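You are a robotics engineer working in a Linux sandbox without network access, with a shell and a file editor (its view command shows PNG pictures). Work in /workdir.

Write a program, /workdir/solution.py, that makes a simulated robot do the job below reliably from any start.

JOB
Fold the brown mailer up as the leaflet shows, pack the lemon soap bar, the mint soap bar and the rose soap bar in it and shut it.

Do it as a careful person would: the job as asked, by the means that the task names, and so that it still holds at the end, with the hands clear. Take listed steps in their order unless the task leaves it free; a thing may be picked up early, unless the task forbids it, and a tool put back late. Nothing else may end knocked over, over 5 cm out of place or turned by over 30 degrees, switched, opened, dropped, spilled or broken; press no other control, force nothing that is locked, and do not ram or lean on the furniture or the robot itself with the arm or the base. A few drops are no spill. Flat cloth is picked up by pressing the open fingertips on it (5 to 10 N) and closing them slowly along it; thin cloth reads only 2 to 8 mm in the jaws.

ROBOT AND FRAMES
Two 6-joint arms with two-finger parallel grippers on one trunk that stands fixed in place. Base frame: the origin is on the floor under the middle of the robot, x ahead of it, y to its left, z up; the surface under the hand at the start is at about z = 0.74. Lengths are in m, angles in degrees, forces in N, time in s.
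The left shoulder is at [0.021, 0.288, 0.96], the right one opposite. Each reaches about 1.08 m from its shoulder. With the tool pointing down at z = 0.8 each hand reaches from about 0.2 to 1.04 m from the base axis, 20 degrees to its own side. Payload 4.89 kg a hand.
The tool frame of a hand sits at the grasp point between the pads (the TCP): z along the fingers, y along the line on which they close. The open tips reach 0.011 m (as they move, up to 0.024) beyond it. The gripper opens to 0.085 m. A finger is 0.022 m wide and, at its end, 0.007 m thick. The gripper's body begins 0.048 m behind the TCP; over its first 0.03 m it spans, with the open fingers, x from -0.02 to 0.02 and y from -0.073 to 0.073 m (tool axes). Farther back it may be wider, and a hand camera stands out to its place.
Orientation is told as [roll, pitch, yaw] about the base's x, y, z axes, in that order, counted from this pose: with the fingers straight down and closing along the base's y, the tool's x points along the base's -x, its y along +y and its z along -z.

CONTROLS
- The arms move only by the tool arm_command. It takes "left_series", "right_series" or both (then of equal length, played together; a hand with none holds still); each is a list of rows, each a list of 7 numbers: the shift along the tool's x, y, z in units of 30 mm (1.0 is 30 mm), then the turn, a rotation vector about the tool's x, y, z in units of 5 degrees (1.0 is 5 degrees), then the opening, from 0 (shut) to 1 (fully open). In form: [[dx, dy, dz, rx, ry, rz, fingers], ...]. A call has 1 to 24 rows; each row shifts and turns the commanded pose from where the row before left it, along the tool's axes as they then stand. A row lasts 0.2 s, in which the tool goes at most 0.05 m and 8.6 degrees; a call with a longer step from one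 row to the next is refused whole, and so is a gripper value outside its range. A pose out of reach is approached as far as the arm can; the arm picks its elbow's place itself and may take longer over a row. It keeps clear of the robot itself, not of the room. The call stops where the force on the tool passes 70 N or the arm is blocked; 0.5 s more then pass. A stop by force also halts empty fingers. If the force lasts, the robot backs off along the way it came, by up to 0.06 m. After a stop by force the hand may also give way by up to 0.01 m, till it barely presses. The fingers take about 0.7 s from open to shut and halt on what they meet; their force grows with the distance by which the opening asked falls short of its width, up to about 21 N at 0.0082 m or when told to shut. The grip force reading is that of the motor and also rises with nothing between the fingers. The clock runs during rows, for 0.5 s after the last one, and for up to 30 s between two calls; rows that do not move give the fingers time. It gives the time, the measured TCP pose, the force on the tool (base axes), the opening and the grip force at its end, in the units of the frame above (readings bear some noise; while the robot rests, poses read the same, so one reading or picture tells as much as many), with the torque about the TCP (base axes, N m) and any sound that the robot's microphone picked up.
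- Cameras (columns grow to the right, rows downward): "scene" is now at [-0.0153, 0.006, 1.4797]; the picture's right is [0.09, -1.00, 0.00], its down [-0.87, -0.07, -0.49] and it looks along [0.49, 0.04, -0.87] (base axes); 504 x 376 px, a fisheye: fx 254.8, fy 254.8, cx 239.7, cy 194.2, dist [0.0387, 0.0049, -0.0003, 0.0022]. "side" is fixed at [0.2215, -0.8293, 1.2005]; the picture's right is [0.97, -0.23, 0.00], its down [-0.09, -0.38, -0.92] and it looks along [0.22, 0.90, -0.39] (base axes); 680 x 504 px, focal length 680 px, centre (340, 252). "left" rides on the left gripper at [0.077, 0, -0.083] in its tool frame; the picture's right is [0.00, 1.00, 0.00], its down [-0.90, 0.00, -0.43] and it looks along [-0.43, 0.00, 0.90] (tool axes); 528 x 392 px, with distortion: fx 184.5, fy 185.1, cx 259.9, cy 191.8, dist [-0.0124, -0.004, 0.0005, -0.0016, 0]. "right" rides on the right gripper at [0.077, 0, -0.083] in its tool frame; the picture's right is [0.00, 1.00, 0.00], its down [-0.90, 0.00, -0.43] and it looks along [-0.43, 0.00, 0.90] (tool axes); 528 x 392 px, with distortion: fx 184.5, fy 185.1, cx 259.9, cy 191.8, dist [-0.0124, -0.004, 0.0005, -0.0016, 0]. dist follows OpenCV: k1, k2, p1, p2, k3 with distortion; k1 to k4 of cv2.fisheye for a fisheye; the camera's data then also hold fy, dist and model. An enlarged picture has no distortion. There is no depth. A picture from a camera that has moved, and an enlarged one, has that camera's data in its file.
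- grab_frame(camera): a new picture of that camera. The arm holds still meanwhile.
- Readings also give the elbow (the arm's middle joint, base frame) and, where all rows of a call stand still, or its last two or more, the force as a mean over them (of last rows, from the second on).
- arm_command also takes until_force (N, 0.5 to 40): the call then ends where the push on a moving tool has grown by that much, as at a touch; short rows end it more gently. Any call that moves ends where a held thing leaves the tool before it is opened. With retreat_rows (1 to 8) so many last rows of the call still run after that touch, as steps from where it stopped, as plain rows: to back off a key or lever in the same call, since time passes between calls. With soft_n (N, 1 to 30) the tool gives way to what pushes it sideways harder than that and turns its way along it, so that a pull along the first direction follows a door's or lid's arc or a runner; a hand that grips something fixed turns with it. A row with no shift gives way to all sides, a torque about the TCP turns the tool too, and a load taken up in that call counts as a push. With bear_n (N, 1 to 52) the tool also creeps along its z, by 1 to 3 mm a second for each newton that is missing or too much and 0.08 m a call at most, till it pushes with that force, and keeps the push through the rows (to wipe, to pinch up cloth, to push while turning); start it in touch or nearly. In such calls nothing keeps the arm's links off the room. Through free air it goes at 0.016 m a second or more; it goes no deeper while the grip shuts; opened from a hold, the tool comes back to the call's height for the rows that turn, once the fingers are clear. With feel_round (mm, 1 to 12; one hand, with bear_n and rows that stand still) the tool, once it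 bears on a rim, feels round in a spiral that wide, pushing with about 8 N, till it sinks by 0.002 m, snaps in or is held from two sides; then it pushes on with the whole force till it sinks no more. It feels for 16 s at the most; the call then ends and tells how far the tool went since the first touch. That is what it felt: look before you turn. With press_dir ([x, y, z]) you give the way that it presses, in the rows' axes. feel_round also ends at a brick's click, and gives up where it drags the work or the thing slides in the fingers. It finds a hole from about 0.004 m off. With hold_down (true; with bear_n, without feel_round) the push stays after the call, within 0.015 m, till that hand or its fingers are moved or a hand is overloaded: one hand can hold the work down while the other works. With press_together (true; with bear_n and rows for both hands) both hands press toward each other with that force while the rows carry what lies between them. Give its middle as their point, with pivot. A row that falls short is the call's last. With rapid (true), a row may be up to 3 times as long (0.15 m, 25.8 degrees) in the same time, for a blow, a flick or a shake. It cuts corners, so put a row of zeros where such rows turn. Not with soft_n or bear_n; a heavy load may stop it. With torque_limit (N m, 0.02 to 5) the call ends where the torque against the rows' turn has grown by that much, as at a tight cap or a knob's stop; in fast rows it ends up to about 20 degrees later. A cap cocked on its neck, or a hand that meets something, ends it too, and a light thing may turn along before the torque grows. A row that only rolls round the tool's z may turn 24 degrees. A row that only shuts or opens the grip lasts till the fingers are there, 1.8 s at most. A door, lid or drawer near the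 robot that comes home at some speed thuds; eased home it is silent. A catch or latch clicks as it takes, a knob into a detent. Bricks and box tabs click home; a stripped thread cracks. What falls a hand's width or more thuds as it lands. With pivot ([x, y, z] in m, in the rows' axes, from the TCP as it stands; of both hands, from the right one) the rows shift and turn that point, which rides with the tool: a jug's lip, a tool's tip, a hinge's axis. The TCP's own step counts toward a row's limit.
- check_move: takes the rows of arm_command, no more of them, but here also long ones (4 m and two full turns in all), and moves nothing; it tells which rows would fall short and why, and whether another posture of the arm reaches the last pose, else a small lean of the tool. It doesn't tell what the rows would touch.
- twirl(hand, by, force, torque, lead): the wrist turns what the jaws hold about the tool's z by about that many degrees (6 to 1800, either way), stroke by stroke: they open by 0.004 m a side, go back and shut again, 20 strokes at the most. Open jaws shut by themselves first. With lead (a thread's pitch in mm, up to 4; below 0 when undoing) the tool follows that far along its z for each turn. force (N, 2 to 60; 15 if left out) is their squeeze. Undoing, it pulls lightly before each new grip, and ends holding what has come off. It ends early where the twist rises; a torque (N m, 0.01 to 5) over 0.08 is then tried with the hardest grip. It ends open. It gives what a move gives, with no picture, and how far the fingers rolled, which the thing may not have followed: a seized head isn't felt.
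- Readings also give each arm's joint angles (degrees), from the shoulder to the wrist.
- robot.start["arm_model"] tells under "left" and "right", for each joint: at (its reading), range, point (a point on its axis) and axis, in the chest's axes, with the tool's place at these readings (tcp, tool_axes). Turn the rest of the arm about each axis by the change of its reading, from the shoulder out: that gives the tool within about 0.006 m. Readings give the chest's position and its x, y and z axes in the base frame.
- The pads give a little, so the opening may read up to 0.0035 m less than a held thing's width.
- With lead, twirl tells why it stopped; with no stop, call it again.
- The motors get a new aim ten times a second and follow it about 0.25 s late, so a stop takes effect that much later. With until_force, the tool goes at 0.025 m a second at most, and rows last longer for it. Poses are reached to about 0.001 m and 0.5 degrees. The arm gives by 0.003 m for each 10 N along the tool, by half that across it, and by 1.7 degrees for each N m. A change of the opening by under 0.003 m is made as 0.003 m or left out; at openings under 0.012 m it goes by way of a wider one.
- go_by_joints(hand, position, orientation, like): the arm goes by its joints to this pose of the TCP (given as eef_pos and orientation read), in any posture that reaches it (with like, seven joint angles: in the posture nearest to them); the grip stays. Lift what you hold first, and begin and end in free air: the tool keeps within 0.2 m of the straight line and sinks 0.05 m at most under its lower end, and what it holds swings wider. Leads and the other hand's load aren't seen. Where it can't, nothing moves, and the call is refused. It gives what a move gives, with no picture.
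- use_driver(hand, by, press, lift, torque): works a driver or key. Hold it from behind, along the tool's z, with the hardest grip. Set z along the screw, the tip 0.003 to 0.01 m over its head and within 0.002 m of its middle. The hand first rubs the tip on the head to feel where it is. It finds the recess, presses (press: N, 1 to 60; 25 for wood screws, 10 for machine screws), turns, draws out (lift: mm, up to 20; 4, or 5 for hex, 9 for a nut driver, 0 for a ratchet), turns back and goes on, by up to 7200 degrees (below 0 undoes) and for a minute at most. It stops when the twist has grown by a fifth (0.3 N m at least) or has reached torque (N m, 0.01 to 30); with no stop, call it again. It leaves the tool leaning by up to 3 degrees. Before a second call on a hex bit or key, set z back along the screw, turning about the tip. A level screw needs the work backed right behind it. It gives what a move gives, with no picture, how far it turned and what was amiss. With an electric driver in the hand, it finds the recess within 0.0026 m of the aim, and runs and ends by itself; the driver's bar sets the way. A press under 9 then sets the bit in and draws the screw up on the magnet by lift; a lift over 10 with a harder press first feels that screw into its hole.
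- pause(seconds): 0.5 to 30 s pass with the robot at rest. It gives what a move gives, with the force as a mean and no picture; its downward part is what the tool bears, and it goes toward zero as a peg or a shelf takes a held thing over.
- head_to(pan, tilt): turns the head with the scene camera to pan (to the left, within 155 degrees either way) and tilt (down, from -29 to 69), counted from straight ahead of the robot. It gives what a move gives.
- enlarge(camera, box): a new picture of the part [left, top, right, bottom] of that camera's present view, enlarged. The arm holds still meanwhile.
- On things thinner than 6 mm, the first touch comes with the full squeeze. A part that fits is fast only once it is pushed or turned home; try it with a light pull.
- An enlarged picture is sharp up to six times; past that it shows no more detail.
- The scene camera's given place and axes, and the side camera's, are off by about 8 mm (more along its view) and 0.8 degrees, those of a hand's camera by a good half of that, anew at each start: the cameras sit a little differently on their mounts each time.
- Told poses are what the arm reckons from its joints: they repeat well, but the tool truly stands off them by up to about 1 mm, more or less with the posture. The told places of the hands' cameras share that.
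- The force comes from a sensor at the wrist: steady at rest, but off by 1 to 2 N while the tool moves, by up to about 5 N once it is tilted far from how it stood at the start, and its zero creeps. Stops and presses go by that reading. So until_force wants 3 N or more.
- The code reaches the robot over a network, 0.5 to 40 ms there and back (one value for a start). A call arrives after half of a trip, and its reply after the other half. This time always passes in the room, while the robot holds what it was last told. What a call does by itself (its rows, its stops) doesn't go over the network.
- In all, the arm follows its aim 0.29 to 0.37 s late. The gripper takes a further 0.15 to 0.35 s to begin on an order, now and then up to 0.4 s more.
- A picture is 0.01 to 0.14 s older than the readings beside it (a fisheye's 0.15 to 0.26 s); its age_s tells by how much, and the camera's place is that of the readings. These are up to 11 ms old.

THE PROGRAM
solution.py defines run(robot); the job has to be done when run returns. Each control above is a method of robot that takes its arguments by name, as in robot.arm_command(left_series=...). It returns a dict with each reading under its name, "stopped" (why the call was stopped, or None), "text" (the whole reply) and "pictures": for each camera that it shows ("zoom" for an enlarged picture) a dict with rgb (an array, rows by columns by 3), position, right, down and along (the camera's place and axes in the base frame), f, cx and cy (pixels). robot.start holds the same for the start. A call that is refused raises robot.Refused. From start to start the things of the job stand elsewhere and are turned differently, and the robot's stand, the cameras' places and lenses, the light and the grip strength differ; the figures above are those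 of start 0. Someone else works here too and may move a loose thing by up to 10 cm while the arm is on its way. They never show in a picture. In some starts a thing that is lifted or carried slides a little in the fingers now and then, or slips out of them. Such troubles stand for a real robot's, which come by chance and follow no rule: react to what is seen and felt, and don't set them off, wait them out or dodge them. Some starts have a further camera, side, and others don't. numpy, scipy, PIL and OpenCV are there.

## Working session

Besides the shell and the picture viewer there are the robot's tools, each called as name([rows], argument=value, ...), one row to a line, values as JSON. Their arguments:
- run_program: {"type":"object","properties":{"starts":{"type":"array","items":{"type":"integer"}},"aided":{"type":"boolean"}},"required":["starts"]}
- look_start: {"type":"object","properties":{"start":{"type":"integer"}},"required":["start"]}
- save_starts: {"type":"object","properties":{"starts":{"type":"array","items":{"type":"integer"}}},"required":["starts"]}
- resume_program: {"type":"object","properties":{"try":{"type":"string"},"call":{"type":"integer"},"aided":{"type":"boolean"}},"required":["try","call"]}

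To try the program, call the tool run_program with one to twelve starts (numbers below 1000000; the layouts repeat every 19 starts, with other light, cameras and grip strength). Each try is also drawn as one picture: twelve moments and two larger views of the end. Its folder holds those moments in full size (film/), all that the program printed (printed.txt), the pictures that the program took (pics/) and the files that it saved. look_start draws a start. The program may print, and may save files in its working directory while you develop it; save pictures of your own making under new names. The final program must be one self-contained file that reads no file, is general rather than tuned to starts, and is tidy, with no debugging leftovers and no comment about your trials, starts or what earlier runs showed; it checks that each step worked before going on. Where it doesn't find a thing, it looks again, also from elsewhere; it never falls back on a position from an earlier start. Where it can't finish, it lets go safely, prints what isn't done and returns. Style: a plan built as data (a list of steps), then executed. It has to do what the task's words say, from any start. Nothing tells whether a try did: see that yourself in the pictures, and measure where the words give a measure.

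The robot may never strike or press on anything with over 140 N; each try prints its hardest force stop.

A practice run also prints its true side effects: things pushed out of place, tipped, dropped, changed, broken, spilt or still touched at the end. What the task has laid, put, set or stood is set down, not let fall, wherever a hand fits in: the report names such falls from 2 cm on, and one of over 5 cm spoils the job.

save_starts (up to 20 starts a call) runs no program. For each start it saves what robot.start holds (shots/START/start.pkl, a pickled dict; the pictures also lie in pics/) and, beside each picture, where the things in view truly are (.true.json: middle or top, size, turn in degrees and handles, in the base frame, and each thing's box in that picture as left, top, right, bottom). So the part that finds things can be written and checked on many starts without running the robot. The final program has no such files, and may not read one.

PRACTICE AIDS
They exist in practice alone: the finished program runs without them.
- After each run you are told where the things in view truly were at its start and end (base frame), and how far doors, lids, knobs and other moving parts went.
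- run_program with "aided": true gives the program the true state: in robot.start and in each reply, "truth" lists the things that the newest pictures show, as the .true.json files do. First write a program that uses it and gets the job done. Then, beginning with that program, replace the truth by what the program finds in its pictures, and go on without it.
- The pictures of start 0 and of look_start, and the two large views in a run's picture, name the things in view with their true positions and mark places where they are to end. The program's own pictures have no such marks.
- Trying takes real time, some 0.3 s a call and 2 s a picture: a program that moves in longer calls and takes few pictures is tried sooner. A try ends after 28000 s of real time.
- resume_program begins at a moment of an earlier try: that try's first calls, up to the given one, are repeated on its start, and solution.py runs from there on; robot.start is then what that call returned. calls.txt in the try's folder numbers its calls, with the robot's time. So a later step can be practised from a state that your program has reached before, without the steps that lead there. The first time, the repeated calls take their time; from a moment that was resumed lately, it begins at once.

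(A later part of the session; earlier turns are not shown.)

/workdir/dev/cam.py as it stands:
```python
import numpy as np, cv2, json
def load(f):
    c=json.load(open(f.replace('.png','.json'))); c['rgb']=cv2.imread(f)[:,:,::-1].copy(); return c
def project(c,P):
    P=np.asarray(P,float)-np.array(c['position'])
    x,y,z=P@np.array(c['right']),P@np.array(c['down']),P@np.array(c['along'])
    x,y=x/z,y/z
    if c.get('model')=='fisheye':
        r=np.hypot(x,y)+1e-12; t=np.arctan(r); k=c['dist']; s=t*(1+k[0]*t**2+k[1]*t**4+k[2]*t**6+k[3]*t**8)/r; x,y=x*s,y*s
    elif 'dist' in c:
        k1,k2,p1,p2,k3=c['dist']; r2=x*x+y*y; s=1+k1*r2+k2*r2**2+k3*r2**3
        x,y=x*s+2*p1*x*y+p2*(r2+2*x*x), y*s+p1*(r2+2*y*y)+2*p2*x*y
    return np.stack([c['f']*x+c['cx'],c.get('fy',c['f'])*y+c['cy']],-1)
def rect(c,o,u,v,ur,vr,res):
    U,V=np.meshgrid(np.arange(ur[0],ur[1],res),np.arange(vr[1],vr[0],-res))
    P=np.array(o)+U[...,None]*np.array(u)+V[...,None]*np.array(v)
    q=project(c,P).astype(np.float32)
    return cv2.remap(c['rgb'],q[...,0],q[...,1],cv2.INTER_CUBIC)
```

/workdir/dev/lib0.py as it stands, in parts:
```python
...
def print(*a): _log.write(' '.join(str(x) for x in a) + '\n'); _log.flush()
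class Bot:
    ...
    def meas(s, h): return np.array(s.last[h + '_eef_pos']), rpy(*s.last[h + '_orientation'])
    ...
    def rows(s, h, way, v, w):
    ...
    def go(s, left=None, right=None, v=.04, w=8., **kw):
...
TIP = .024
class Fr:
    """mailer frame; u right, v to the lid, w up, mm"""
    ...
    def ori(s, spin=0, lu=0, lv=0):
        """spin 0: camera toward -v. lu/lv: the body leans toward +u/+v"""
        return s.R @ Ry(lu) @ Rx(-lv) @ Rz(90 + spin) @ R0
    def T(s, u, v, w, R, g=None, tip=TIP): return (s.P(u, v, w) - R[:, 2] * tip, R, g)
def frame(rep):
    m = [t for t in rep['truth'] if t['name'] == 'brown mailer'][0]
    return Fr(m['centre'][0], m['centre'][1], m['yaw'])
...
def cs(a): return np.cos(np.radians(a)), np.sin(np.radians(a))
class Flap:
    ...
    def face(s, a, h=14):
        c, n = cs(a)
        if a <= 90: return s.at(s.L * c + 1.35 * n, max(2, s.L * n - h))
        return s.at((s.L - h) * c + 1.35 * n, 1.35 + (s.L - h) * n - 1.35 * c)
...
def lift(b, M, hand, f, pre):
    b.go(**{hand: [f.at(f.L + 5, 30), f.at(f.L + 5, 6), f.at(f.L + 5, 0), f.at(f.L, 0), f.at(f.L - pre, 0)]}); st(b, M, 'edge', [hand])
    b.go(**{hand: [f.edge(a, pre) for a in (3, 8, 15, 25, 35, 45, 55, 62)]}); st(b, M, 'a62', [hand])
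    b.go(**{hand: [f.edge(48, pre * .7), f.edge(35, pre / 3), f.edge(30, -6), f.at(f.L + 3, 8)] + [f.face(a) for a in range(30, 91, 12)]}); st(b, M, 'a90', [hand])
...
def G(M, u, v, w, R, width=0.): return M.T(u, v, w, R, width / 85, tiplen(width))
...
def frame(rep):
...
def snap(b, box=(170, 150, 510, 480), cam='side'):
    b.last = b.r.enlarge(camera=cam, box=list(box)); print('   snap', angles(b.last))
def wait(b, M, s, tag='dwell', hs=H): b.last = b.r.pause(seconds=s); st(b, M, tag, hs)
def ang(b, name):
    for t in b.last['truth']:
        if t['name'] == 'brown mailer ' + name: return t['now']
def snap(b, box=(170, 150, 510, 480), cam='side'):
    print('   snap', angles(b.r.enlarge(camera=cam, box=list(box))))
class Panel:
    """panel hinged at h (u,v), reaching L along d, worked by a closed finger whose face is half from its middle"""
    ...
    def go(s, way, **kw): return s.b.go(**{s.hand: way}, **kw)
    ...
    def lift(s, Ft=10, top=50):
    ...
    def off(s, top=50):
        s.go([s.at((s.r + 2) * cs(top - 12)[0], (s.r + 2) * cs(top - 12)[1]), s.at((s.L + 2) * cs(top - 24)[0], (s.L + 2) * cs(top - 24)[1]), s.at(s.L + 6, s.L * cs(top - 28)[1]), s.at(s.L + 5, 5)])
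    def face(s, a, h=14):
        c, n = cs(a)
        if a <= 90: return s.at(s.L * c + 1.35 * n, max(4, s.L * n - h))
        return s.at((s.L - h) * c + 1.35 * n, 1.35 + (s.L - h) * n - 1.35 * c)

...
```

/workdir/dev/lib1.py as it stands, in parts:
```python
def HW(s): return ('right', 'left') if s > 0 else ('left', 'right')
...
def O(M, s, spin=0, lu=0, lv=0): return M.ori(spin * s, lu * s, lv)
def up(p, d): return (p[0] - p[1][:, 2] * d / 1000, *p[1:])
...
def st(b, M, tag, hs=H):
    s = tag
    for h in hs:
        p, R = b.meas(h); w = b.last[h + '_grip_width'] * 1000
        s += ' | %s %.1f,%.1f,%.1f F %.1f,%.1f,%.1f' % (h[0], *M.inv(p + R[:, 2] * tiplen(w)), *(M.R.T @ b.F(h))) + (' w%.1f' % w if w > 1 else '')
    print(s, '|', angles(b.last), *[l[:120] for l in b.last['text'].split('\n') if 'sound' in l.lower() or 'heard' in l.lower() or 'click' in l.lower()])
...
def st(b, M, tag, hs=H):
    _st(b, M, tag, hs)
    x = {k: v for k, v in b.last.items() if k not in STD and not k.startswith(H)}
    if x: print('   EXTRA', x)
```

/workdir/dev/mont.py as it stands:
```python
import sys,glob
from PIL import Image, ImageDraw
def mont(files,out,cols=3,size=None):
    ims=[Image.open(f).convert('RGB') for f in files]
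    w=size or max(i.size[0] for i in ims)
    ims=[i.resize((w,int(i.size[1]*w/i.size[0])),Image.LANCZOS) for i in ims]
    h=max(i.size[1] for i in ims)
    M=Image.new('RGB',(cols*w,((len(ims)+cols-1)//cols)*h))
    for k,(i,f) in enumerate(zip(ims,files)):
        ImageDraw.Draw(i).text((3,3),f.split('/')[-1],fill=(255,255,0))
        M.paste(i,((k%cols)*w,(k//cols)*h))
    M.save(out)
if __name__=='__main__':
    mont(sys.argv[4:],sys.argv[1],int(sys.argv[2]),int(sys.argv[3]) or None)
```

resume_program(try="023_start0", call=57, aided=true)

```text
start 0: the program ran to its end; ended at 138 s after 16 calls; force stops 0; side effects: none; picture: runs/025_start0/film.png
truly, at the start (base frame, m): brown mailer middle [0.353, -0.044, 0.741], turned -96.0 degrees; lemon soap bar middle [0.58, 0.125, 0.748], turned -33.0 degrees; brown mailer inside top [0.357, -0.044, 0.743], turned -96.0 degrees; mint soap bar middle [0.478, -0.254, 0.748], turned 62.0 degrees; rose soap bar middle [0.59, -0.301, 0.748], turned -170.0 degrees; filter housing middle [0.565, -0.503, 0.789], turned -90.0 degrees; blue button middle [0.52, 0.23, 0.747], turned -90.0 degrees; red ringed valve middle [0.45, 0.23, 0.774], turned -90.0 degrees; brown mailer left lid wing middle [0.528, 0.044, 0.741], turned to 0.0 degrees (shut 90.0, open 0.0); filter housing middle [0.475, -0.503, 0.789], turned -90.0 degrees; brown mailer left back ear middle [0.446, 0.06, 0.741], turned to 0.0 degrees (shut 90.0, open 0.0); red button middle [0.52, 0.288, 0.747], turned -90.0 degrees; blue ringed valve middle [0.45, 0.288, 0.774], turned -90.0 degrees; brown mailer left inner wall middle [0.373, 0.149, 0.741], turned to -0.0 degrees (shut 90.0, open 0.0); brown mailer left wall top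 middle [0.37, 0.115, 0.741], turned to -0.0 degrees (shut 90.0, open 0.0); brown mailer left outer wall middle [0.366, 0.081, 0.741], turned to -0.0 degrees (shut 90.0, open 0.0)
truly, at the end (base frame, m): brown mailer middle [0.276, 0.061, 0.791], turned -113.0 degrees; lemon soap bar middle [0.58, 0.125, 0.748], turned -33.0 degrees; brown mailer inside top [0.278, 0.06, 0.788], turned -113.0 degrees; mint soap bar middle [0.478, -0.254, 0.748], turned 62.0 degrees; rose soap bar middle [0.59, -0.301, 0.748], turned -170.0 degrees; brown mailer left front ear middle [0.332, 0.135, 0.836], turned to 87.3 degrees (shut 90.0, open 0.0); brown mailer left inner wall middle [0.383, 0.134, 0.812], turned to 70.3 degrees (shut 90.0, open 0.0); brown mailer left wall top middle [0.375, 0.164, 0.806], turned to 24.5 degrees (shut 90.0, open 0.0); brown mailer left outer wall middle [0.342, 0.156, 0.798], turned to 50.5 degrees (shut 90.0, open 0.0); brown mailer tuck flap middle [0.464, -0.021, 0.744], turned to -6.3 degrees (shut 90.0, open 0.0); brown mailer front wall middle [0.286, 0.056, 0.856], turned to 76.1 degrees (shut 90.0, open 0.0); brown mailer left back ear middle [0.354, 0.128, 0.764], turned to 83.2 degrees (shut 90.0, open 0.0); brown mailer right lid wing middle [0.351, -0.087, 0.744], turned to 1.3 degrees (shut 90.0, open 0.0); brown mailer lid middle [0.393, 0.01, 0.744], turned to 2.9 degrees (shut 90.0, open 0.0); brown mailer left lid wing middle [0.435, 0.106, 0.743], turned to -1.2 degrees (shut 90.0, open 0.0); red ringed valve middle [0.45, 0.23, 0.774], turned -90.0 degrees
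truly, parts that move: brown mailer left lid wing turns from 90 (shut) to 0 (open) degrees: 0 at the start, -1.4 to 0 on the way, -1.2 at the end; brown mailer left back ear turns from 90 (shut) to 0 (open) degrees: 0 at the start, 0 to 90.7 on the way, 83.2 at the end; brown mailer left inner wall turns from 90 (shut) to 0 (open) degrees: -0 at the start, -0 to 123.9 on the way, 70.3 at the end; brown mailer left wall top turns from 90 (shut) to 0 (open) degrees: -0 at the start, -0 to 47.5 on the way, 24.5 at the end; brown mailer left outer wall turns from 90 (shut) to 0 (open) degrees: -0 at the start, -0 to 90.6 on the way, 50.5 at the end; brown mailer left front ear turns from 90 (shut) to 0 (open) degrees: 90.8 at the start, 87.3 to 90.8 on the way, 87.3 at the end; brown mailer right outer wall turns from 90 (shut) to 0 (open) degrees: 0.1 at the start, 0 to 0.2 on the way, 0 at the end; brown mailer right front ear turns from 90 (shut) to 0 (open) degrees: -0.9 at the start, -0.9 to -0.9 on the way, -0.9 at the end
```

```bash
cd /workdir; dev/l; dev/m 2 600
```

```text
runs/025_start0
unheld | l -76.5,-0.5,45.2 F -0.1,-0.4,1.5 w43.9 | r 53.3,-8.8,15.0 F 0.9,-0.4,-0.8 | BW=72 FW=74 LBE=89 LFE=90 LIW=114 LOW=89 LWT=11 M357,-46,741/-96/t0
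pinch | l -89.6,0.4,31.8 F -0.7,1.5,5.4 w22.1 | BW=72 FW=74 LBE=90 LFE=90 LIW=124 LOW=90 LWT=34 M358,-40,741/-96/t0
front | l -89.6,0.2,31.7 F 0.2,-2.3,6.9 w20.5 | r 53.5,-90.8,43.3 F 0.6,-0.7,-0.2 | BW=73 FW=74 LBE=90 LFE=90 LIW=123 LOW=90 LWT=37 M358,-41,742/-96/t0
pushed | l -91.0,3.2,31.3 F -3.1,5.9,4.4 w21.6 | r 55.1,-61.5,42.0 F 5.2,-6.1,-1.1 | BW=73 FW=75 LBE=90 LFE=90 LIW=123 LOW=90 LWT=39 M371,-41,742/-90/t0
let go | l -89.5,0.8,31.3 F -1.8,1.7,5.1 w20.0 | r 77.6,-89.8,101.0 F 0.8,0.1,-1.6 | BW=73 FW=75 LBE=90 LFE=90 LIW=122 LOW=90 LWT=39 M361,-42,741/-95/t0
behind | l -89.6,0.6,31.2 F -0.1,-0.4,6.0 w19.6 | r 49.5,109.0,49.3 F -0.8,1.7,1.2 | BW=74 FW=75 LBE=90 LFE=90 LIW=122 LOW=90 LWT=40 M360,-42,742/-95/t0
pushed | l -89.5,-1.9,31.0 F -2.2,-6.4,7.2 w19.6 | r 50.1,59.5,50.1 F 0.5,5.8,0.2 | BW=74 FW=75 L=16 LBE=90 LFE=90 LIW=123 LOW=90 LWT=42 M347,-41,743/-102/t1
let go | l -89.7,-0.1,30.9 F -1.5,-1.0,5.4 w17.9 | r 48.9,74.8,49.8 F -0.8,1.5,0.8 | BW=74 FW=75 L=12 LBE=90 LFE=90 LIW=123 LOW=90 LWT=42 M353,-42,742/-99/t0
pushed | l -89.9,-2.0,30.9 F -1.9,-5.7,5.4 w17.9 | r 49.9,60.8,50.6 F 2.8,7.4,1.3 | BW=74 FW=75 L=15 LBE=90 LFE=90 LIW=123 LOW=90 LWT=44 M347,-41,742/-102/t0
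down15 | l -89.0,0.7,21.1 F -2.7,-0.4,17.0 w21.6 | r 49.3,58.9,49.8 F 0.9,3.3,0.8 | BW=74 FW=76 L=15 LBE=90 LFE=90 LIW=122 LOW=90 LWT=44 M347,-40,742/-103/t0
down11 | l -88.8,1.2,17.2 F -1.9,-0.7,16.4 w21.6 | r 48.9,58.7,49.7 F 0.5,2.2,0.8 | BW=75 FW=76 L=14 LBE=90 LFE=90 LIW=122 LOW=90 LWT=45 M347,-40,742/-103/t0
pinch | l -90.2,1.2,16.2 F -2.9,0.5,14.0 w19.1 | r 48.9,59.0,49.7 F 0.3,2.1,1.5 | BW=75 FW=76 L=14 LBE=90 LFE=90 LIW=123 LOW=90 LWT=48 M347,-40,742/-102/t0
   snap BW=75 FW=76 L=14 LBE=90 LFE=90 LIW=123 LOW=90 LWT=48 M347,-40,742/-102/t0
free | l -179.5,0.5,130.1 F 0.3,-0.5,-0.5 w40.0 | FW=76 L=3 LBE=83 LFE=87 LIW=70 LOW=50 LWT=24 M276,61,791/-113/t73 TF=-6
   snap FW=76 L=3 LBE=83 LFE=87 LIW=70 LOW=50 LWT=24 M276,61,791/-113/t73 TF=-6
73 138.0 s enlarge
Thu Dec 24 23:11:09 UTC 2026
```

```bash
cd /workdir; ls shots/15/pics shots/1/pics shots/6/pics | tr '\n' ' '; python3 dev/mont.py pics/m.png 2 640 shots/0/pics/000_side.png shots/15/pics/000_scene.png
```

```text
shots/1/pics: 000_left.json 000_left.png 000_left.true.json 000_right.json 000_right.png 000_right.true.json 000_scene.json 000_scene.png 000_scene.true.json 000_side.json 000_side.png 000_side.true.json  shots/15/pics: 000_left.json 000_left.png 000_left.true.json 000_right.json 000_right.png 000_right.true.json 000_scene.json 000_scene.png 000_scene.true.json 000_side.json 000_side.png 000_side.true.json  shots/6/pics: 000_left.json 000_left.png 000_left.true.json 000_right.json 000_right.png 000_right.true.json 000_scene.json 000_scene.png 000_scene.true.json 000_side.json 000_side.png 000_side.true.json 
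```

View /workdir/pics/m.png

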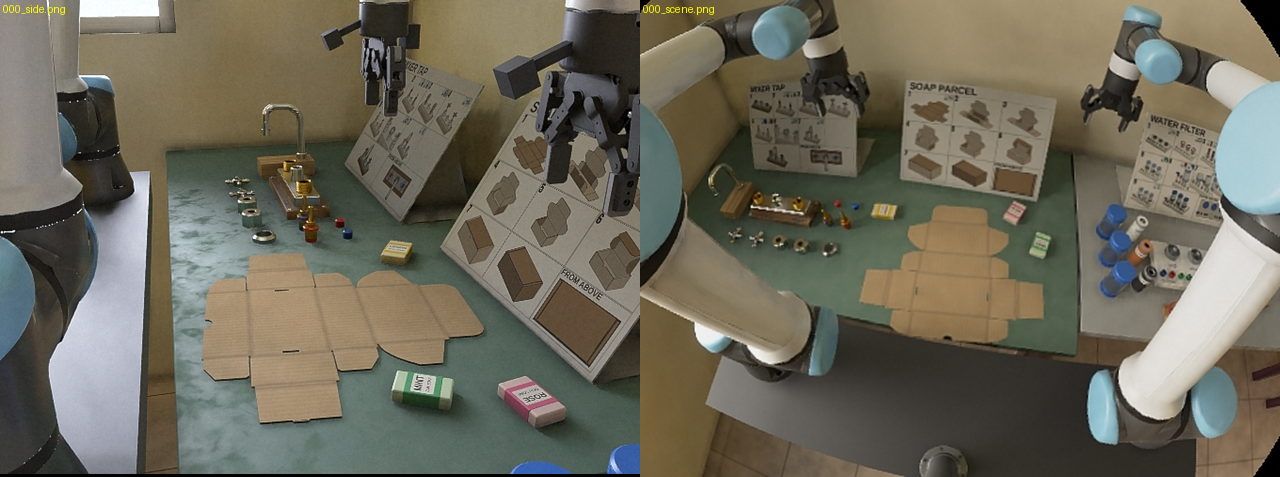

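```bash
cd /workdir; python3 - <<'E'
import sys; sys.path.insert(0,'dev')
from cam import *
from scipy.optimize import least_squares
a=load('shots/0/pics/000_side.png'); s=load('shots/0/pics/000_scene.png')
def hit(c,px,z):
    r=least_squares(lambda p: project(c,[p[0],p[1],z])-px,[.2,0]); return r.x.round(3)
col=s['rgb'][:,240].astype(int); print([(i,*col[i]) for i in range(244,266,2)])
for z in (.74,.77,.7975):
    print(z,hit(a,np.array([158,183]),z),hit(a,np.array([147,499]),z), [hit(s,np.array([240,r]),z) for r in (252,256,260)])
E
```

```text
[(244, np.int64(95), np.int64(119), np.int64(106)), (246, np.int64(95), np.int64(115), np.int64(103)), (248, np.int64(98), np.int64(117), np.int64(105)), (250, np.int64(93), np.int64(113), np.int64(102)), (252, np.int64(95), np.int64(115), np.int64(106)), (254, np.int64(44), np.int64(52), np.int64(45)), (256, np.int64(84), np.int64(77), np.int64(63)), (258, np.int64(77), np.int64(68), np.int64(56)), (260, np.int64(54), np.int64(52), np.int64(51)), (262, np.int64(53), np.int64(52), np.int64(52)), (264, np.int64(52), np.int64(50), np.int64(51))]
0.74 [0.167 0.727] [ 0.162 -0.304] [array([0.201, 0.024]), array([0.188, 0.023]), array([0.176, 0.021])]
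0.77 [0.171 0.626] [ 0.166 -0.338] [array([0.192, 0.023]), array([0.18 , 0.022]), array([0.168, 0.021])]
0.7975 [0.174 0.533] [ 0.17  -0.369] [array([0.184, 0.022]), array([0.173, 0.021]), array([0.161, 0.02 ])]
```

```bash
cd /workdir; cat >> dev/lib1.py <<'E'
def K(M, s, k): return G(M, s * k[0], k[1], k[2], O(M, s, *k[4:]), k[3])
def hold(M, u, v, R, deep=-6): return [M.T(u, v, 40, R, 0.), M.T(u, v, 9, R), M.T(u, v, 5.5, R), M.T(u, v, 2, R), M.T(u, v, deep, R)]
E
cat > dev/e13.py <<'E'
import re
def survey(b):
    b.go(right=[(*b.cmd['right'], 0.)] * 4)
    p0, R0_ = b.cmd['right']; M = Fr(0, 0, -90)
    for spin, lv, z in ((0, 0, .741), (0, 10, .741), (0, 20, .741), (90, 0, .741), (90, 15, .741), (90, 25, .741), (0, 0, .77), (0, 0, .78), (0, 0, .79), (0, 0, .80), (0, 0, .81)):
        R = M.ori(spin, 0, lv); xs = np.arange(.21, .13, -.004)
        way = [(np.array([.3, -.05, .85]), R)] + [(np.array([x, -.03, z]) - R[:, 2] * TIP, R) for x in xs]
        p, Rr = p0, R0_; rows = []
        for p1, R1 in way:
            rows.append([*map(float, Rr.T @ (p1 - p) / .03), *map(float, Rot.from_matrix(Rr.T @ R1).as_rotvec(degrees=True) / 5), 0.]); p, Rr = p1, R1
        m = re.findall(r'row (\d+)', b.r.check_move(right_series=rows)['text'])
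        print('survey', spin, lv, z, round(xs[min(map(int, m)) - 2], 3) if m else 'ok')
def pre_front(b):
    M = frame(b.last)
    RL = M.ori(0, lu=25, lv=15)
    f = Panel(b, M, 'left', (-28, -51.7), (0, -1), 62.8, M.ori(0, lv=8), 11)
    b.go(right=[M.T(40, 40, 150, RL, 0.)] + hold(M, -18, 28, RL, -9), left=[M.T(-140, -100, 200, f.R, 0.), f.at(68, 100), f.at(68, 30)])
    f.lift(); f.off(); st(b, M, 'off', [])
    b.go(left=[f.at(f.L + 4, 60), M.T(-120, -60, 130, f.R)], right=[M.T(-18, 28, 20, RL), M.T(0, 50, 60, RL)])
def back_pull(b):
    M = frame(b.last)
    RL = M.ori(0, lu=28, lv=-14); H3 = 214.2; U = 20
    f = Panel(b, M, 'left', (U, H3), (0, 1), 58.5, M.ori(-90, lv=-10), 7)
    b.go(right=[M.T(U + 10, 132, 60, RL, 0.)] + hold(M, U + 10, 132, RL, -8), left=[M.T(-150, 240, 130, f.R, 0.), f.at(65, 80), f.at(65, 30)])
    f.lift(); f.off(); st(b, M, 'off', [])
    RV = M.ori(-90)
    def pad(r, w, width): return G(M, U, H3 + r - width / 2, w, RV, width)
    L = f.L
    f.go([f.at(L + 4, 30)] + [pad(L + 5, 36, 70)] * 3 + [pad(L + 5, 12, 70), pad(L + 4, 4.5, 70)])
    f.go([pad(L * cs(a)[0] - 1, max(4.5, L * cs(a)[1] - 7), 70) for a in (10, 20, 32, 45, 58)] + [pad(L * cs(70)[0], 42, 50), pad(L * cs(78)[0], 36, 25)] + [pad(0, 33, 0)] * 3); st(b, M, 'pinch', ['left'])
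    RL = M.ori(0, 18, 15)
    b.go(right=[M.T(U + 10, 132, 20, b.cmd['right'][1]), M.T(150, 70, 90, RL), M.T(178, 5, 80, RL)] + hold(M, 178, 5, RL, -8)); st(b, M, 'rehold', ['right'])
    def zz(a, lean=0, ext=0):
        c, n = cs(a); c3, n3 = cs(90 - lean)
        return G(M, U, 51.7 + (162.5 + ext) * c + 31.6 * c3, 1.35 + (162.5 + ext) * n + 31.6 * n3, M.ori(-90, lv=lean), 0)
    b.go(left=[zz(a) for a in (3, 10, 20, 30, 40, 50, 60, 70, 80, 90, 100, 110, 120, 130, 138)]); st(b, M, 'p138', ['left'])
    b.go(left=[zz(a) for a in (125, 115, 105, 95, 85, 76)])
    p = zz(76)
    b.go(left=[(p[0], p[1], .3), (p[0], p[1], .4), (p[0], p[1], .4), up((p[0], p[1], .4), 50)]); st(b, M, 'free', [])
    return M
def over(b, M, t, u, spin, leans, angs, dwell, r=48, half=7):
    def at(a, l):
        c, n = cs(a); cl, nl = cs(l * t)
        return M.T(u, t * (51.7 + r * c + 1.35 * n + half * cl), 1.35 + r * n - 1.35 * c - half * nl, M.ori(spin, 0, l), 0.)
    P = [at(a, l) for a, l in zip(angs, leans)]
    b.go(left=P); st(b, M, 'over %d' % angs[-1])
    wait(b, M, dwell, hs=['left'])
    b.go(left=[p for p, a in zip(P[-2::-1], angs[-2::-1]) if a > 58]); st(b, M, 'back', [])
def back_push(b, M, amax):
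    R = M.ori(-90, 0, 20)
    b.go(left=[M.T(20, 200, 240, M.ori(-90), 0.), M.T(20, 185, 120, R, 0.), M.T(20, 150, 50, R, 0.)]); st(b, M, 'behind', ['left'])
    over(b, M, 1, 20, -90, [20, 20, 20, 20, 18, 14, 10, 6, 4], [60, 75, 90, 105, 120, 135, 148, amax - 5, amax], 5)
    b.go(left=[M.T(20, 140, 55, R), M.T(-200, 150, 130, M.ori(-90)), M.T(-200, -60, 130, M.ori(0))]); st(b, M, 'away', [])
def front_push(b, amax):
    M = frame(b.last)
    f = Panel(b, M, 'left', (40, -51.7), (0, -1), 62.3, M.ori(0, lv=4), 11)
    b.go(left=[M.T(-20, -125, 110, f.R), f.at(f.L + 4, 60), f.at(f.L + 4, 12), f.at(f.L + 4, 3.5)] + [f.face(a) for a in (9, 18, 28, 40, 52, 64, 77, 90)]); st(b, M, 'f90')
    over(b, M, -1, 40, 0, [2, 0, -3, -8, -10, -12, -12], [90, 105, 120, 135, 148, amax - 5, amax], 5, half=11)
    b.go(left=[M.T(40, -80, 50, M.ori(0)), M.T(0, -90, 110, M.ori(0)), M.T(-150, -60, 130, M.ori(0))], right=[M.T(178, 5, 15, b.cmd['right'][1]), M.T(190, 0, 100, M.ori(0, 10, 5))]); st(b, M, 'away', [])
def run(robot):
    b = Bot(robot)
    if b.last['truth'][0]['centre'][0] < .305: survey(b)
    pre_front(b); M = back_pull(b); back_push(b, M, 162); front_push(b, 162); snap(b, (140, 90, 360, 260), 'scene'); print('END', b.last['clock'])
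E
cat dev/lib0.py dev/lib1.py dev/e13.py > solution.py
```

```text
(no output)
```

run_program(starts=[0,15], aided=true)

```text
start 0: the program ran to its end; ended at 76 s after 32 calls; force stops 0; side effects: none; picture: runs/026_start0/film.png
truly, at the start (base frame, m): brown mailer middle [0.353, -0.044, 0.741], turned -96.0 degrees; lemon soap bar middle [0.58, 0.125, 0.748], turned -33.0 degrees; brown mailer inside top [0.357, -0.044, 0.743], turned -96.0 degrees; mint soap bar middle [0.478, -0.254, 0.748], turned 62.0 degrees; rose soap bar middle [0.59, -0.301, 0.748], turned -170.0 degrees; filter housing middle [0.565, -0.503, 0.789], turned -90.0 degrees; blue button middle [0.52, 0.23, 0.747], turned -90.0 degrees; red ringed valve middle [0.45, 0.23, 0.774], turned -90.0 degrees; brown mailer left lid wing middle [0.528, 0.044, 0.741], turned to 0.0 degrees (shut 90.0, open 0.0); filter housing middle [0.475, -0.503, 0.789], turned -90.0 degrees; brown mailer left back ear middle [0.446, 0.06, 0.741], turned to 0.0 degrees (shut 90.0, open 0.0); red button middle [0.52, 0.288, 0.747], turned -90.0 degrees; blue ringed valve middle [0.45, 0.288, 0.774], turned -90.0 degrees; brown mailer left inner wall middle [0.373, 0.149, 0.741], turned to -0.0 degrees (shut 90.0, open 0.0); brown mailer left wall top middle [0.37, 0.115, 0.741], turned to -0.0 degrees (shut 90.0, open 0.0); brown mailer left outer wall middle [0.366, 0.081, 0.741], turned to -0.0 degrees (shut 90.0, open 0.0)
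truly, at the end (base frame, m): brown mailer middle [0.367, -0.045, 0.742], turned -99.0 degrees; lemon soap bar middle [0.58, 0.125, 0.748], turned -33.0 degrees; brown mailer inside top [0.371, -0.045, 0.743], turned -99.0 degrees; mint soap bar middle [0.478, -0.254, 0.748], turned 62.0 degrees; rose soap bar middle [0.59, -0.301, 0.748], turned -170.0 degrees; brown mailer right inner wall middle [0.336, -0.236, 0.741], turned to 1.2 degrees (shut 90.0, open 0.0); brown mailer right wall top middle [0.342, -0.202, 0.742], turned to -1.4 degrees (shut 90.0, open 0.0); brown mailer left front ear middle [0.327, 0.075, 0.771], turned to -12.7 degrees (shut 90.0, open 0.0); brown mailer right front ear middle [0.292, -0.146, 0.771], turned to -12.7 degrees (shut 90.0, open 0.0); brown mailer right outer wall middle [0.347, -0.168, 0.742], turned to 0.1 degrees (shut 90.0, open 0.0); brown mailer right back ear middle [0.43, -0.168, 0.742], turned to 1.3 degrees (shut 90.0, open 0.0); brown mailer left wall top middle [0.392, 0.113, 0.742], turned to 0.0 degrees (shut 90.0, open 0.0); brown mailer left outer wall middle [0.386, 0.079, 0.742], turned to 0.0 degrees (shut 90.0, open 0.0); brown mailer left inner wall middle [0.397, 0.147, 0.742], turned to -0.0 degrees (shut 90.0, open 0.0); brown mailer front wall middle [0.314, -0.036, 0.773], turned to 86.5 degrees (shut 90.0, open 0.0); spout ring middle [0.367, 0.255, 0.746], turned -90.0 degrees
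truly, parts that move: brown mailer left lid wing turns from 90 (shut) to 0 (open) degrees: 0 at the start, 0 to 0.2 on the way, 0.2 at the end; brown mailer left back ear turns from 90 (shut) to 0 (open) degrees: 0 at the start, 0 to 0.2 on the way, 0.2 at the end; brown mailer left inner wall turns from 90 (shut) to 0 (open) degrees: -0 at the start, -0 to -0 on the way, -0 at the end; brown mailer left wall top turns from 90 (shut) to 0 (open) degrees: -0 at the start, -0 to -0 on the way, 0 at the end; brown mailer left outer wall turns from 90 (shut) to 0 (open) degrees: -0 at the start, -0 to 0.1 on the way, 0 at the end; brown mailer back wall turns from 90 (shut) to 0 (open) degrees: 0.1 at the start, 0 to 0.1 on the way, 0 at the end; brown mailer front wall turns from 90 (shut) to 0 (open) degrees: -0 at the start, -0 to 149.7 on the way, 86.5 at the end; brown mailer left front ear turns from 90 (shut) to 0 (open) degrees: 0 at the start, -31.5 to 0 on the way, -12.7 at the end

start 15: the program crashed; ended at 7 s after 13 calls; force stops 0; side effects: none; picture: runs/026_start15/film.png
truly, at the start (base frame, m): brown mailer middle [0.302, 0.054, 0.741], turned -85.0 degrees; lemon soap bar middle [0.514, 0.285, 0.748], turned -178.0 degrees; brown mailer inside top [0.306, 0.054, 0.743], turned -85.0 degrees; mint soap bar middle [0.478, -0.156, 0.748], turned 76.0 degrees; rose soap bar middle [0.574, -0.08, 0.748], turned -113.0 degrees; filter housing middle [0.565, -0.353, 0.789], turned -90.0 degrees; silt cartridge middle [0.56, -0.435, 0.783], turned -90.0 degrees; filter housing middle [0.475, -0.353, 0.789], turned -90.0 degrees; red ringed valve middle [0.45, 0.38, 0.774], turned -90.0 degrees; blue button middle [0.52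, 0.38, 0.747], turned -90.0 degrees; blue ringed valve middle [0.45, 0.438, 0.774], turned -90.0 degrees; red button middle [0.52, 0.438, 0.747], turned -90.0 degrees; mineral cartridge middle [0.48, -0.435, 0.783], turned -90.0 degrees; spout ring middle [0.367, 0.405, 0.746], turned -90.0 degrees; brown mailer left lid wing middle [0.457, 0.172, 0.741], turned to 0.0 degrees (shut 90.0, open 0.0); soap parcel leaflet middle [0.737, 0.064, 0.873], turned -92.0 degrees
truly, at the end (base frame, m): brown mailer middle [0.302, 0.054, 0.741], turned -85.0 degrees; lemon soap bar middle [0.514, 0.285, 0.748], turned -178.0 degrees; brown mailer inside top [0.306, 0.054, 0.743], turned -85.0 degrees; mint soap bar middle [0.478, -0.156, 0.748], turned 76.0 degrees; rose soap bar middle [0.574, -0.08, 0.748], turned -113.0 degrees; brown mailer back wall middle [0.385, 0.06, 0.741], turned to -0.0 degrees (shut 90.0, open 0.0); brown mailer front wall middle [0.219, 0.047, 0.741], turned to 0.0 degrees (shut 90.0, open 0.0); brown mailer left front ear middle [0.211, 0.159, 0.741], turned to -0.0 degrees (shut 90.0, open 0.0); brown mailer left back ear middle [0.374, 0.172, 0.741], turned to 0.0 degrees (shut 90.0, open 0.0); brown mailer left outer wall middle [0.292, 0.178, 0.741], turned to -0.0 degrees (shut 90.0, open 0.0); brown mailer right back ear middle [0.392, -0.052, 0.741], turned to 0.0 degrees (shut 90.0, open 0.0); brown mailer lid middle [0.466, 0.067, 0.741], turned to -0.0 degrees (shut 90.0, open 0.0); brown mailer right outer wall middle [0.312, -0.071, 0.741], turned to -0.0 degrees (shut 90.0, open 0.0); brown mailer left wall top middle [0.289, 0.213, 0.741], turned to -0.0 degrees (shut 90.0, open 0.0); brown mailer right front ear middle [0.23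, -0.065, 0.741], turned to -0.0 degrees (shut 90.0, open 0.0); brown mailer left lid wing middle [0.457, 0.172, 0.741], turned to 0.0 degrees (shut 90.0, open 0.0)
truly, parts that move: brown mailer left lid wing turns from 90 (shut) to 0 (open) degrees: 0 at the start, 0 to 0 on the way, 0 at the end; brown mailer back wall turns from 90 (shut) to 0 (open) degrees: -0 at the start, -0 to -0 on the way, -0 at the end; brown mailer front wall turns from 90 (shut) to 0 (open) degrees: 0 at the start, 0 to 0 on the way, 0 at the end; brown mailer left front ear turns from 90 (shut) to 0 (open) degrees: -0 at the start, -0 to -0 on the way, -0 at the end; brown mailer left back ear turns from 90 (shut) to 0 (open) degrees: 0 at the start, 0 to 0 on the way, 0 at the end; brown mailer left outer wall turns from 90 (shut) to 0 (open) degrees: -0 at the start, -0 to -0 on the way, -0 at the end; brown mailer right back ear turns from 90 (shut) to 0 (open) degrees: 0 at the start, 0 to 0 on the way, 0 at the end; brown mailer lid turns from 90 (shut) to 0 (open) degrees: -0 at the start, -0 to -0 on the way, -0 at the end
Traceback (most recent call last):
  File "solution.py", line 268, in run
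    pre_front(b); M = back_pull(b); back_push(b, M, 162); front_push(b, 162); snap(b, (140, 90, 360, 260), 'scene'); print('END', b.last['clock'])
    ~~~~~~~~~^^^
  File "solution.py", line 222, in pre_front
    b.go(right=[M.T(40, 40, 150, RL, 0.)] + hold(M, -18, 28, RL, -9), left=[M.T(-140, -100, 200, f.R, 0.), f.at(68, 100), f.at(68, 30)])
    ~~~~^^^^^^^^^^^^^^^^^^^^^^^^^^^^^^^^^^^^^^^^^^^^^^^^^^^^^^^^^^^^^^^^^^^^^^^^^^^^^^^^^^^^^^^^^^^^^^^^^^^^^^^^^^^^^^^^^^^^^^^^^^^^^^^^
  File "solution.py", line 54, in go
    raise RuntimeError('short')
RuntimeError: short
```

```bash
cd /workdir; dev/l 2
```

```text
runs/026_start0
edge pre 4.0 | l -27.9,-124.5,1.9 F -0.9,-9.2,1.8 | M354,-43,741/-96/t0
f5 6.6 pre 6.6 lifted | l -28.9,-113.2,34.4 F -1.7,-13.9,2.1 | FW=31 M356,-43,741/-96/t0
   L now 61.2
off | FW=11 M356,-43,741/-96/t0
edge pre 18.0 | l 20.0,262.4,3.5 F 0.2,2.8,2.4 | M356,-44,742/-96/t0
f5 0.6 pre 21.0 lifted | l 20.5,252.1,23.6 F -0.1,0.6,-0.9 | M356,-44,742/-96/t0
   L now 42.5
off | M356,-44,742/-96/t0
pinch | l 20.0,215.0,33.9 F -0.3,-0.6,-0.6 | M356,-44,742/-96/t0
rehold | r 178.8,4.4,5.0 F 0.5,-10.5,46.5 | M356,-44,742/-96/t0
p138 | l 19.8,-68.3,141.6 F -0.3,-0.1,-0.3 | FW=11 M356,-44,742/-96/t0
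free | FW=11 M356,-44,742/-96/t0
behind | l 20.2,150.6,49.9 F -0.6,-0.6,-0.1 | M356,-44,742/-96/t0 RIW=2
over 162 | l 19.8,14.6,16.9 F -0.2,-0.2,0.3 | r 178.8,4.7,5.0 F 0.1,-9.6,45.2 | FW=11 M356,-44,742/-96/t0 RIW=2
dwell | l 19.8,14.6,16.9 F -0.6,-0.5,0.3 | FW=11 M356,-44,742/-96/t0 RIW=2
back | M356,-44,742/-96/t0 RIW=2
away | M357,-44,742/-96/t0 RIW=2
f90 | l 39.9,-64.0,49.9 F -1.0,-4.4,1.6 | r 178.5,6.4,5.2 F 1.7,-5.6,47.0 | FW=85 M364,-44,742/-98/t0 RIW=2 RWT=-2
over 162 | l 40.5,-18.9,26.6 F -5.5,-11.9,26.2 | r 178.7,6.9,5.1 F 2.4,-3.6,44.8 | FW=143 LFE=-8 M367,-45,741/-99/t0 RFE=-8 RIW=2 RWT=-2
dwell | l 40.6,-15.7,22.2 F -1.2,-3.0,14.8 | FW=150 LFE=-32 M367,-45,741/-99/t0 RFE=-32 RIW=2 RWT=-2
back | FW=87 LFE=-13 M367,-45,742/-99/t0 RFE=-13 RIW=2 RWT=-2
away | FW=86 LFE=-13 M367,-45,742/-99/t0 RFE=-13
   snap FW=86 LFE=-13 M367,-45,742/-99/t0 RFE=-13
END 75.7
32 75.7 s enlarge
runs/026_start15
survey 0 0 0.741 0.174
survey 0 10 0.741 0.17
survey 0 20 0.741 0.17
survey 90 0 0.741 0.198
survey 90 15 0.741 0.178
survey 90 25 0.741 0.166
survey 0 0 0.77 0.17
survey 0 0 0.78 0.17
survey 0 0 0.79 0.17
survey 0 0 0.8 0.17
survey 0 0 0.81 ok
SHORT ['left', 'right'] [array([-0.,  0., 29.]), array([-0.,  1., 49.])] ["left hand out of reach, approached as far as the arm can: row 16 (row 16: the arm would meet the robot's body; short by 0.029 m and 0.0 degrees)", "left joints allow a turn about the tool's z of: [220.0, -120.0]", "right join
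13 6.8 s arm_command
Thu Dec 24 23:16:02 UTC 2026
```

```bash
cd /workdir; cat > dev/e12.py <<'E'
def run(robot):
    b = Bot(robot); s = -1; W, Hh = HW(s)
    M = frame(b.last); p, R = b.meas('right'); b.cmd['right'] = (M.T(55, -8, -5, O(M, 1, 0, 25))[0], R)
    RV = O(M, s); RO = O(M, s, 0, 20)
    def at(u, w, l=0): return M.T(s * (u + 7 * cs(l)[0]), 0, w - 7 * cs(l)[1], O(M, s, 0, l), 0.)
    def ast(ui, uo, w): return G(M, s * (ui + uo) / 2, 0, w, RV, uo - ui)
    b.go(left=[at(62, 99), at(100, 104), at(140, 100), at(175, 85), at(185, 70, 20)]); st(b, M, 'released', [W])
    b.go(left=[at(165, 55, 20), at(140, 66, 20), at(115, 77, 20), at(98, 81, 20)]); st(b, M, 'up', [W])
    for p in [(84.5, 81.3, 15), (79, 77, 10), (76.5, 73, 5), (75, 70, 0), (75, 67, 0), (75, 64, 0), (75, 61, 0)]:
        b.go(left=[at(*p)], v=.002); st(b, M, str(p), [W])
    wait(b, M, 2, hs=[W]); snap(b, (130, 0, 400, 200), 'left')
    b.go(left=[at(76, 70), at(80, 80), at(100, 90), at(150, 90)], v=.01); st(b, M, 'released', [W])
E
cat dev/lib0.py dev/lib1.py dev/e12.py > solution.py
```

```text
(no output)
```

resume_program(try="023_start0", call=53, aided=true)

```text
start 0: the program ran to its end; ended at 124 s after 12 calls; force stops 0; side effects: parcel is still touched; picture: runs/027_start0/film.png
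truly, at the start (base frame, m): brown mailer middle [0.353, -0.044, 0.741], turned -96.0 degrees; lemon soap bar middle [0.58, 0.125, 0.748], turned -33.0 degrees; brown mailer inside top [0.357, -0.044, 0.743], turned -96.0 degrees; mint soap bar middle [0.478, -0.254, 0.748], turned 62.0 degrees; rose soap bar middle [0.59, -0.301, 0.748], turned -170.0 degrees; filter housing middle [0.565, -0.503, 0.789], turned -90.0 degrees; blue button middle [0.52, 0.23, 0.747], turned -90.0 degrees; red ringed valve middle [0.45, 0.23, 0.774], turned -90.0 degrees; brown mailer left lid wing middle [0.528, 0.044, 0.741], turned to 0.0 degrees (shut 90.0, open 0.0); filter housing middle [0.475, -0.503, 0.789], turned -90.0 degrees; brown mailer left back ear middle [0.446, 0.06, 0.741], turned to 0.0 degrees (shut 90.0, open 0.0); red button middle [0.52, 0.288, 0.747], turned -90.0 degrees; blue ringed valve middle [0.45, 0.288, 0.774], turned -90.0 degrees; brown mailer left inner wall middle [0.373, 0.149, 0.741], turned to -0.0 degrees (shut 90.0, open 0.0); brown mailer left wall top middle [0.37, 0.115, 0.741], turned to -0.0 degrees (shut 90.0, open 0.0); brown mailer left outer wall middle [0.366, 0.081, 0.741], turned to -0.0 degrees (shut 90.0, open 0.0)
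truly, at the end (base frame, m): brown mailer middle [0.358, -0.046, 0.741], turned -96.0 degrees; lemon soap bar middle [0.58, 0.125, 0.748], turned -33.0 degrees; brown mailer inside top [0.362, -0.046, 0.743], turned -96.0 degrees; mint soap bar middle [0.478, -0.254, 0.748], turned 62.0 degrees; rose soap bar middle [0.59, -0.301, 0.748], turned -170.0 degrees; brown mailer left inner wall middle [0.37, 0.076, 0.828], turned to 23.5 degrees (shut 90.0, open 0.0); brown mailer left wall top middle [0.371, 0.085, 0.795], turned to 31.9 degrees (shut 90.0, open 0.0); brown mailer right outer wall middle [0.345, -0.17, 0.742], turned to 0.1 degrees (shut 90.0, open 0.0); brown mailer right front ear middle [0.286, -0.152, 0.77], turned to -0.9 degrees (shut 90.0, open 0.0); brown mailer front wall middle [0.297, -0.04, 0.771], turned to 73.1 degrees (shut 90.0, open 0.0); brown mailer right back ear middle [0.408, -0.164, 0.77], turned to -0.8 degrees (shut 90.0, open 0.0); brown mailer back wall middle [0.419, -0.052, 0.771], turned to 70.7 degrees (shut 90.0, open 0.0); brown mailer left outer wall middle [0.369, 0.066, 0.767], turned to 52.8 degrees (shut 90.0, open 0.0); brown mailer right wall top middle [0.341, -0.205, 0.742], turned to -0.0 degrees (shut 90.0, open 0.0); brown mailer left lid wing middle [0.457, 0.05, 0.848], turned to -1.4 degrees (shut 90.0, open 0.0); brown mailer left back ear middle [0.407, 0.042, 0.777], turned to 84.6 degrees (shut 90.0, open 0.0)
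truly, parts that move: brown mailer left lid wing turns from 90 (shut) to 0 (open) degrees: 0 at the start, -1.4 to 0 on the way, -1.4 at the end; brown mailer left back ear turns from 90 (shut) to 0 (open) degrees: 0 at the start, 0 to 108.7 on the way, 84.6 at the end; brown mailer left inner wall turns from 90 (shut) to 0 (open) degrees: -0 at the start, -0 to 45.7 on the way, 23.5 at the end; brown mailer left wall top turns from 90 (shut) to 0 (open) degrees: -0 at the start, -1.3 to 62.8 on the way, 31.9 at the end; brown mailer left outer wall turns from 90 (shut) to 0 (open) degrees: -0 at the start, -0.1 to 96 on the way, 52.8 at the end; brown mailer right outer wall turns from 90 (shut) to 0 (open) degrees: 0.1 at the start, 0.1 to 0.1 on the way, 0.1 at the end; brown mailer right front ear turns from 90 (shut) to 0 (open) degrees: -0.9 at the start, -0.9 to -0.9 on the way, -0.9 at the end; brown mailer front wall turns from 90 (shut) to 0 (open) degrees: 74.3 at the start, 73 to 74.3 on the way, 73.1 at the end
```

```bash
cd /workdir; dev/l; dev/m 1 600
```

```text
runs/027_start0
released | l -191.5,-1.0,67.5 F -0.4,0.2,-1.4 | BW=72 FW=74 LBE=85 LIW=23 LOW=44 M357,-46,741/-96/t0
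up | l -104.3,-0.9,78.6 F -1.6,-0.2,-1.0 | BW=72 FW=74 LBE=87 LFE=90 LIW=26 LOW=83 LWT=3 M357,-46,741/-96/t0
(84.5, 81.3, 15) | l -90.9,-1.2,79.3 F -2.3,0.9,-0.6 | BW=72 FW=74 LBE=96 LFE=97 LIW=26 LOW=92 LWT=4 M357,-46,741/-96/t0
(79, 77, 10) | l -85.6,-1.0,77.0 F -2.7,-1.0,2.6 | BW=72 FW=74 LBE=106 LFE=108 LIW=31 LOW=95 LWT=8 M357,-46,741/-96/t0
(76.5, 73, 5) | l -82.6,-0.8,75.4 F -2.5,-0.9,6.5 | BW=72 FW=74 LBE=109 LFE=112 LIW=39 LOW=96 LWT=13 M357,-46,741/-96/t0
(75, 70, 0) | l -80.8,-0.7,73.4 F -1.0,-2.2,8.8 | BW=71 FW=73 LBE=108 LFE=112 LIW=46 LOW=96 LWT=20 M357,-46,741/-96/t0
(75, 67, 0) | l -80.7,-0.6,71.2 F 0.3,-1.8,9.2 | BW=71 FW=73 LBE=102 LFE=104 LIW=45 LOW=94 LWT=36 M357,-46,741/-96/t0
(75, 64, 0) | l -80.8,-0.7,68.7 F 0.7,-1.5,10.8 | BW=71 FW=73 LBE=100 LFE=101 LIW=36 LOW=93 LWT=55 M358,-46,741/-96/t0
(75, 61, 0) | l -80.8,-0.8,68.1 F 0.3,-3.5,18.0 | BW=71 FW=73 LBE=101 LFE=102 LIW=36 LOW=93 LWT=58 M358,-46,741/-96/t0
dwell | l -80.6,-0.4,67.5 F 0.4,-3.0,16.5 | BW=71 FW=73 LBE=101 LFE=103 LIW=36 LOW=92 LWT=63 M358,-46,741/-96/t0
   snap BW=71 FW=73 LBE=101 LFE=103 LIW=36 LOW=92 LWT=63 M358,-46,741/-96/t0
released | l -156.6,-0.8,89.3 F 0.4,-0.6,-0.9 | BW=71 FW=73 LBE=85 LIW=24 LOW=53 LWT=32 M358,-46,741/-96/t0
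65 124.1 s arm_command
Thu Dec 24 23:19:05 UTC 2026
```

```bash
cd /workdir; cat > dev/e14.py <<'E'
def run(robot):
    b = Bot(robot); M = frame(b.last)
    RL = M.ori(0, lu=25, lv=15)
    f = Panel(b, M, 'left', (-28, -51.7), (0, -1), 62.8, M.ori(0, lv=4), 11)
    b.go(right=[M.T(40, 40, 150, RL, 0.)] + hold(M, -18, 28, RL, -9), left=[M.T(-140, -100, 200, f.R, 0.), f.at(68, 100), f.at(68, 30)])
    f.lift(); f.off(); st(b, M, 'off', [])
    f.go([f.face(a) for a in (9, 18, 28, 40, 52, 64, 77, 90)])
    def cyc(a1, dw, back=55):
        f.go([f.face(a) for a in list(np.arange(90, a1, 15)) + [a1]]); a = ang(b, 'front wall')
        for d in dw: b.last = b.r.pause(seconds=d)
        if dw: st(b, M, 'from %s dwell %s' % (a, dw), ['left'])
        f.go([f.face(a) for a in np.arange(a1 - 15, back, -20)]); print('   rest', ang(b, 'front wall'))
    cyc(146, [5]); cyc(146, [10]); cyc(146, [30]); cyc(146, [30, 30]); cyc(146, []); cyc(146, [])
    b.last = b.r.pause(seconds=10); print('later', ang(b, 'front wall'))
    f.go([f.at(25, 80), f.at(-40, 80), f.at(-40, 48)])
    for r in (-22, -15, -8):
        f.go([f.at(r, 48)]); a = ang(b, 'front wall'); f.go([f.at(-40, 48)]); print('out to', a, 'rest', ang(b, 'front wall'))
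    f.go([f.at(-40, 80), f.at(35, 80), f.at(35, 48)])
    for r in (3, -2, -12):
        f.go([f.at(r, 48)]); a = ang(b, 'front wall'); f.go([f.at(25, 48)]); print('in to', a, 'rest', ang(b, 'front wall'))
E
cat dev/lib0.py dev/lib1.py dev/e14.py > solution.py
```

```text
(no output)
```

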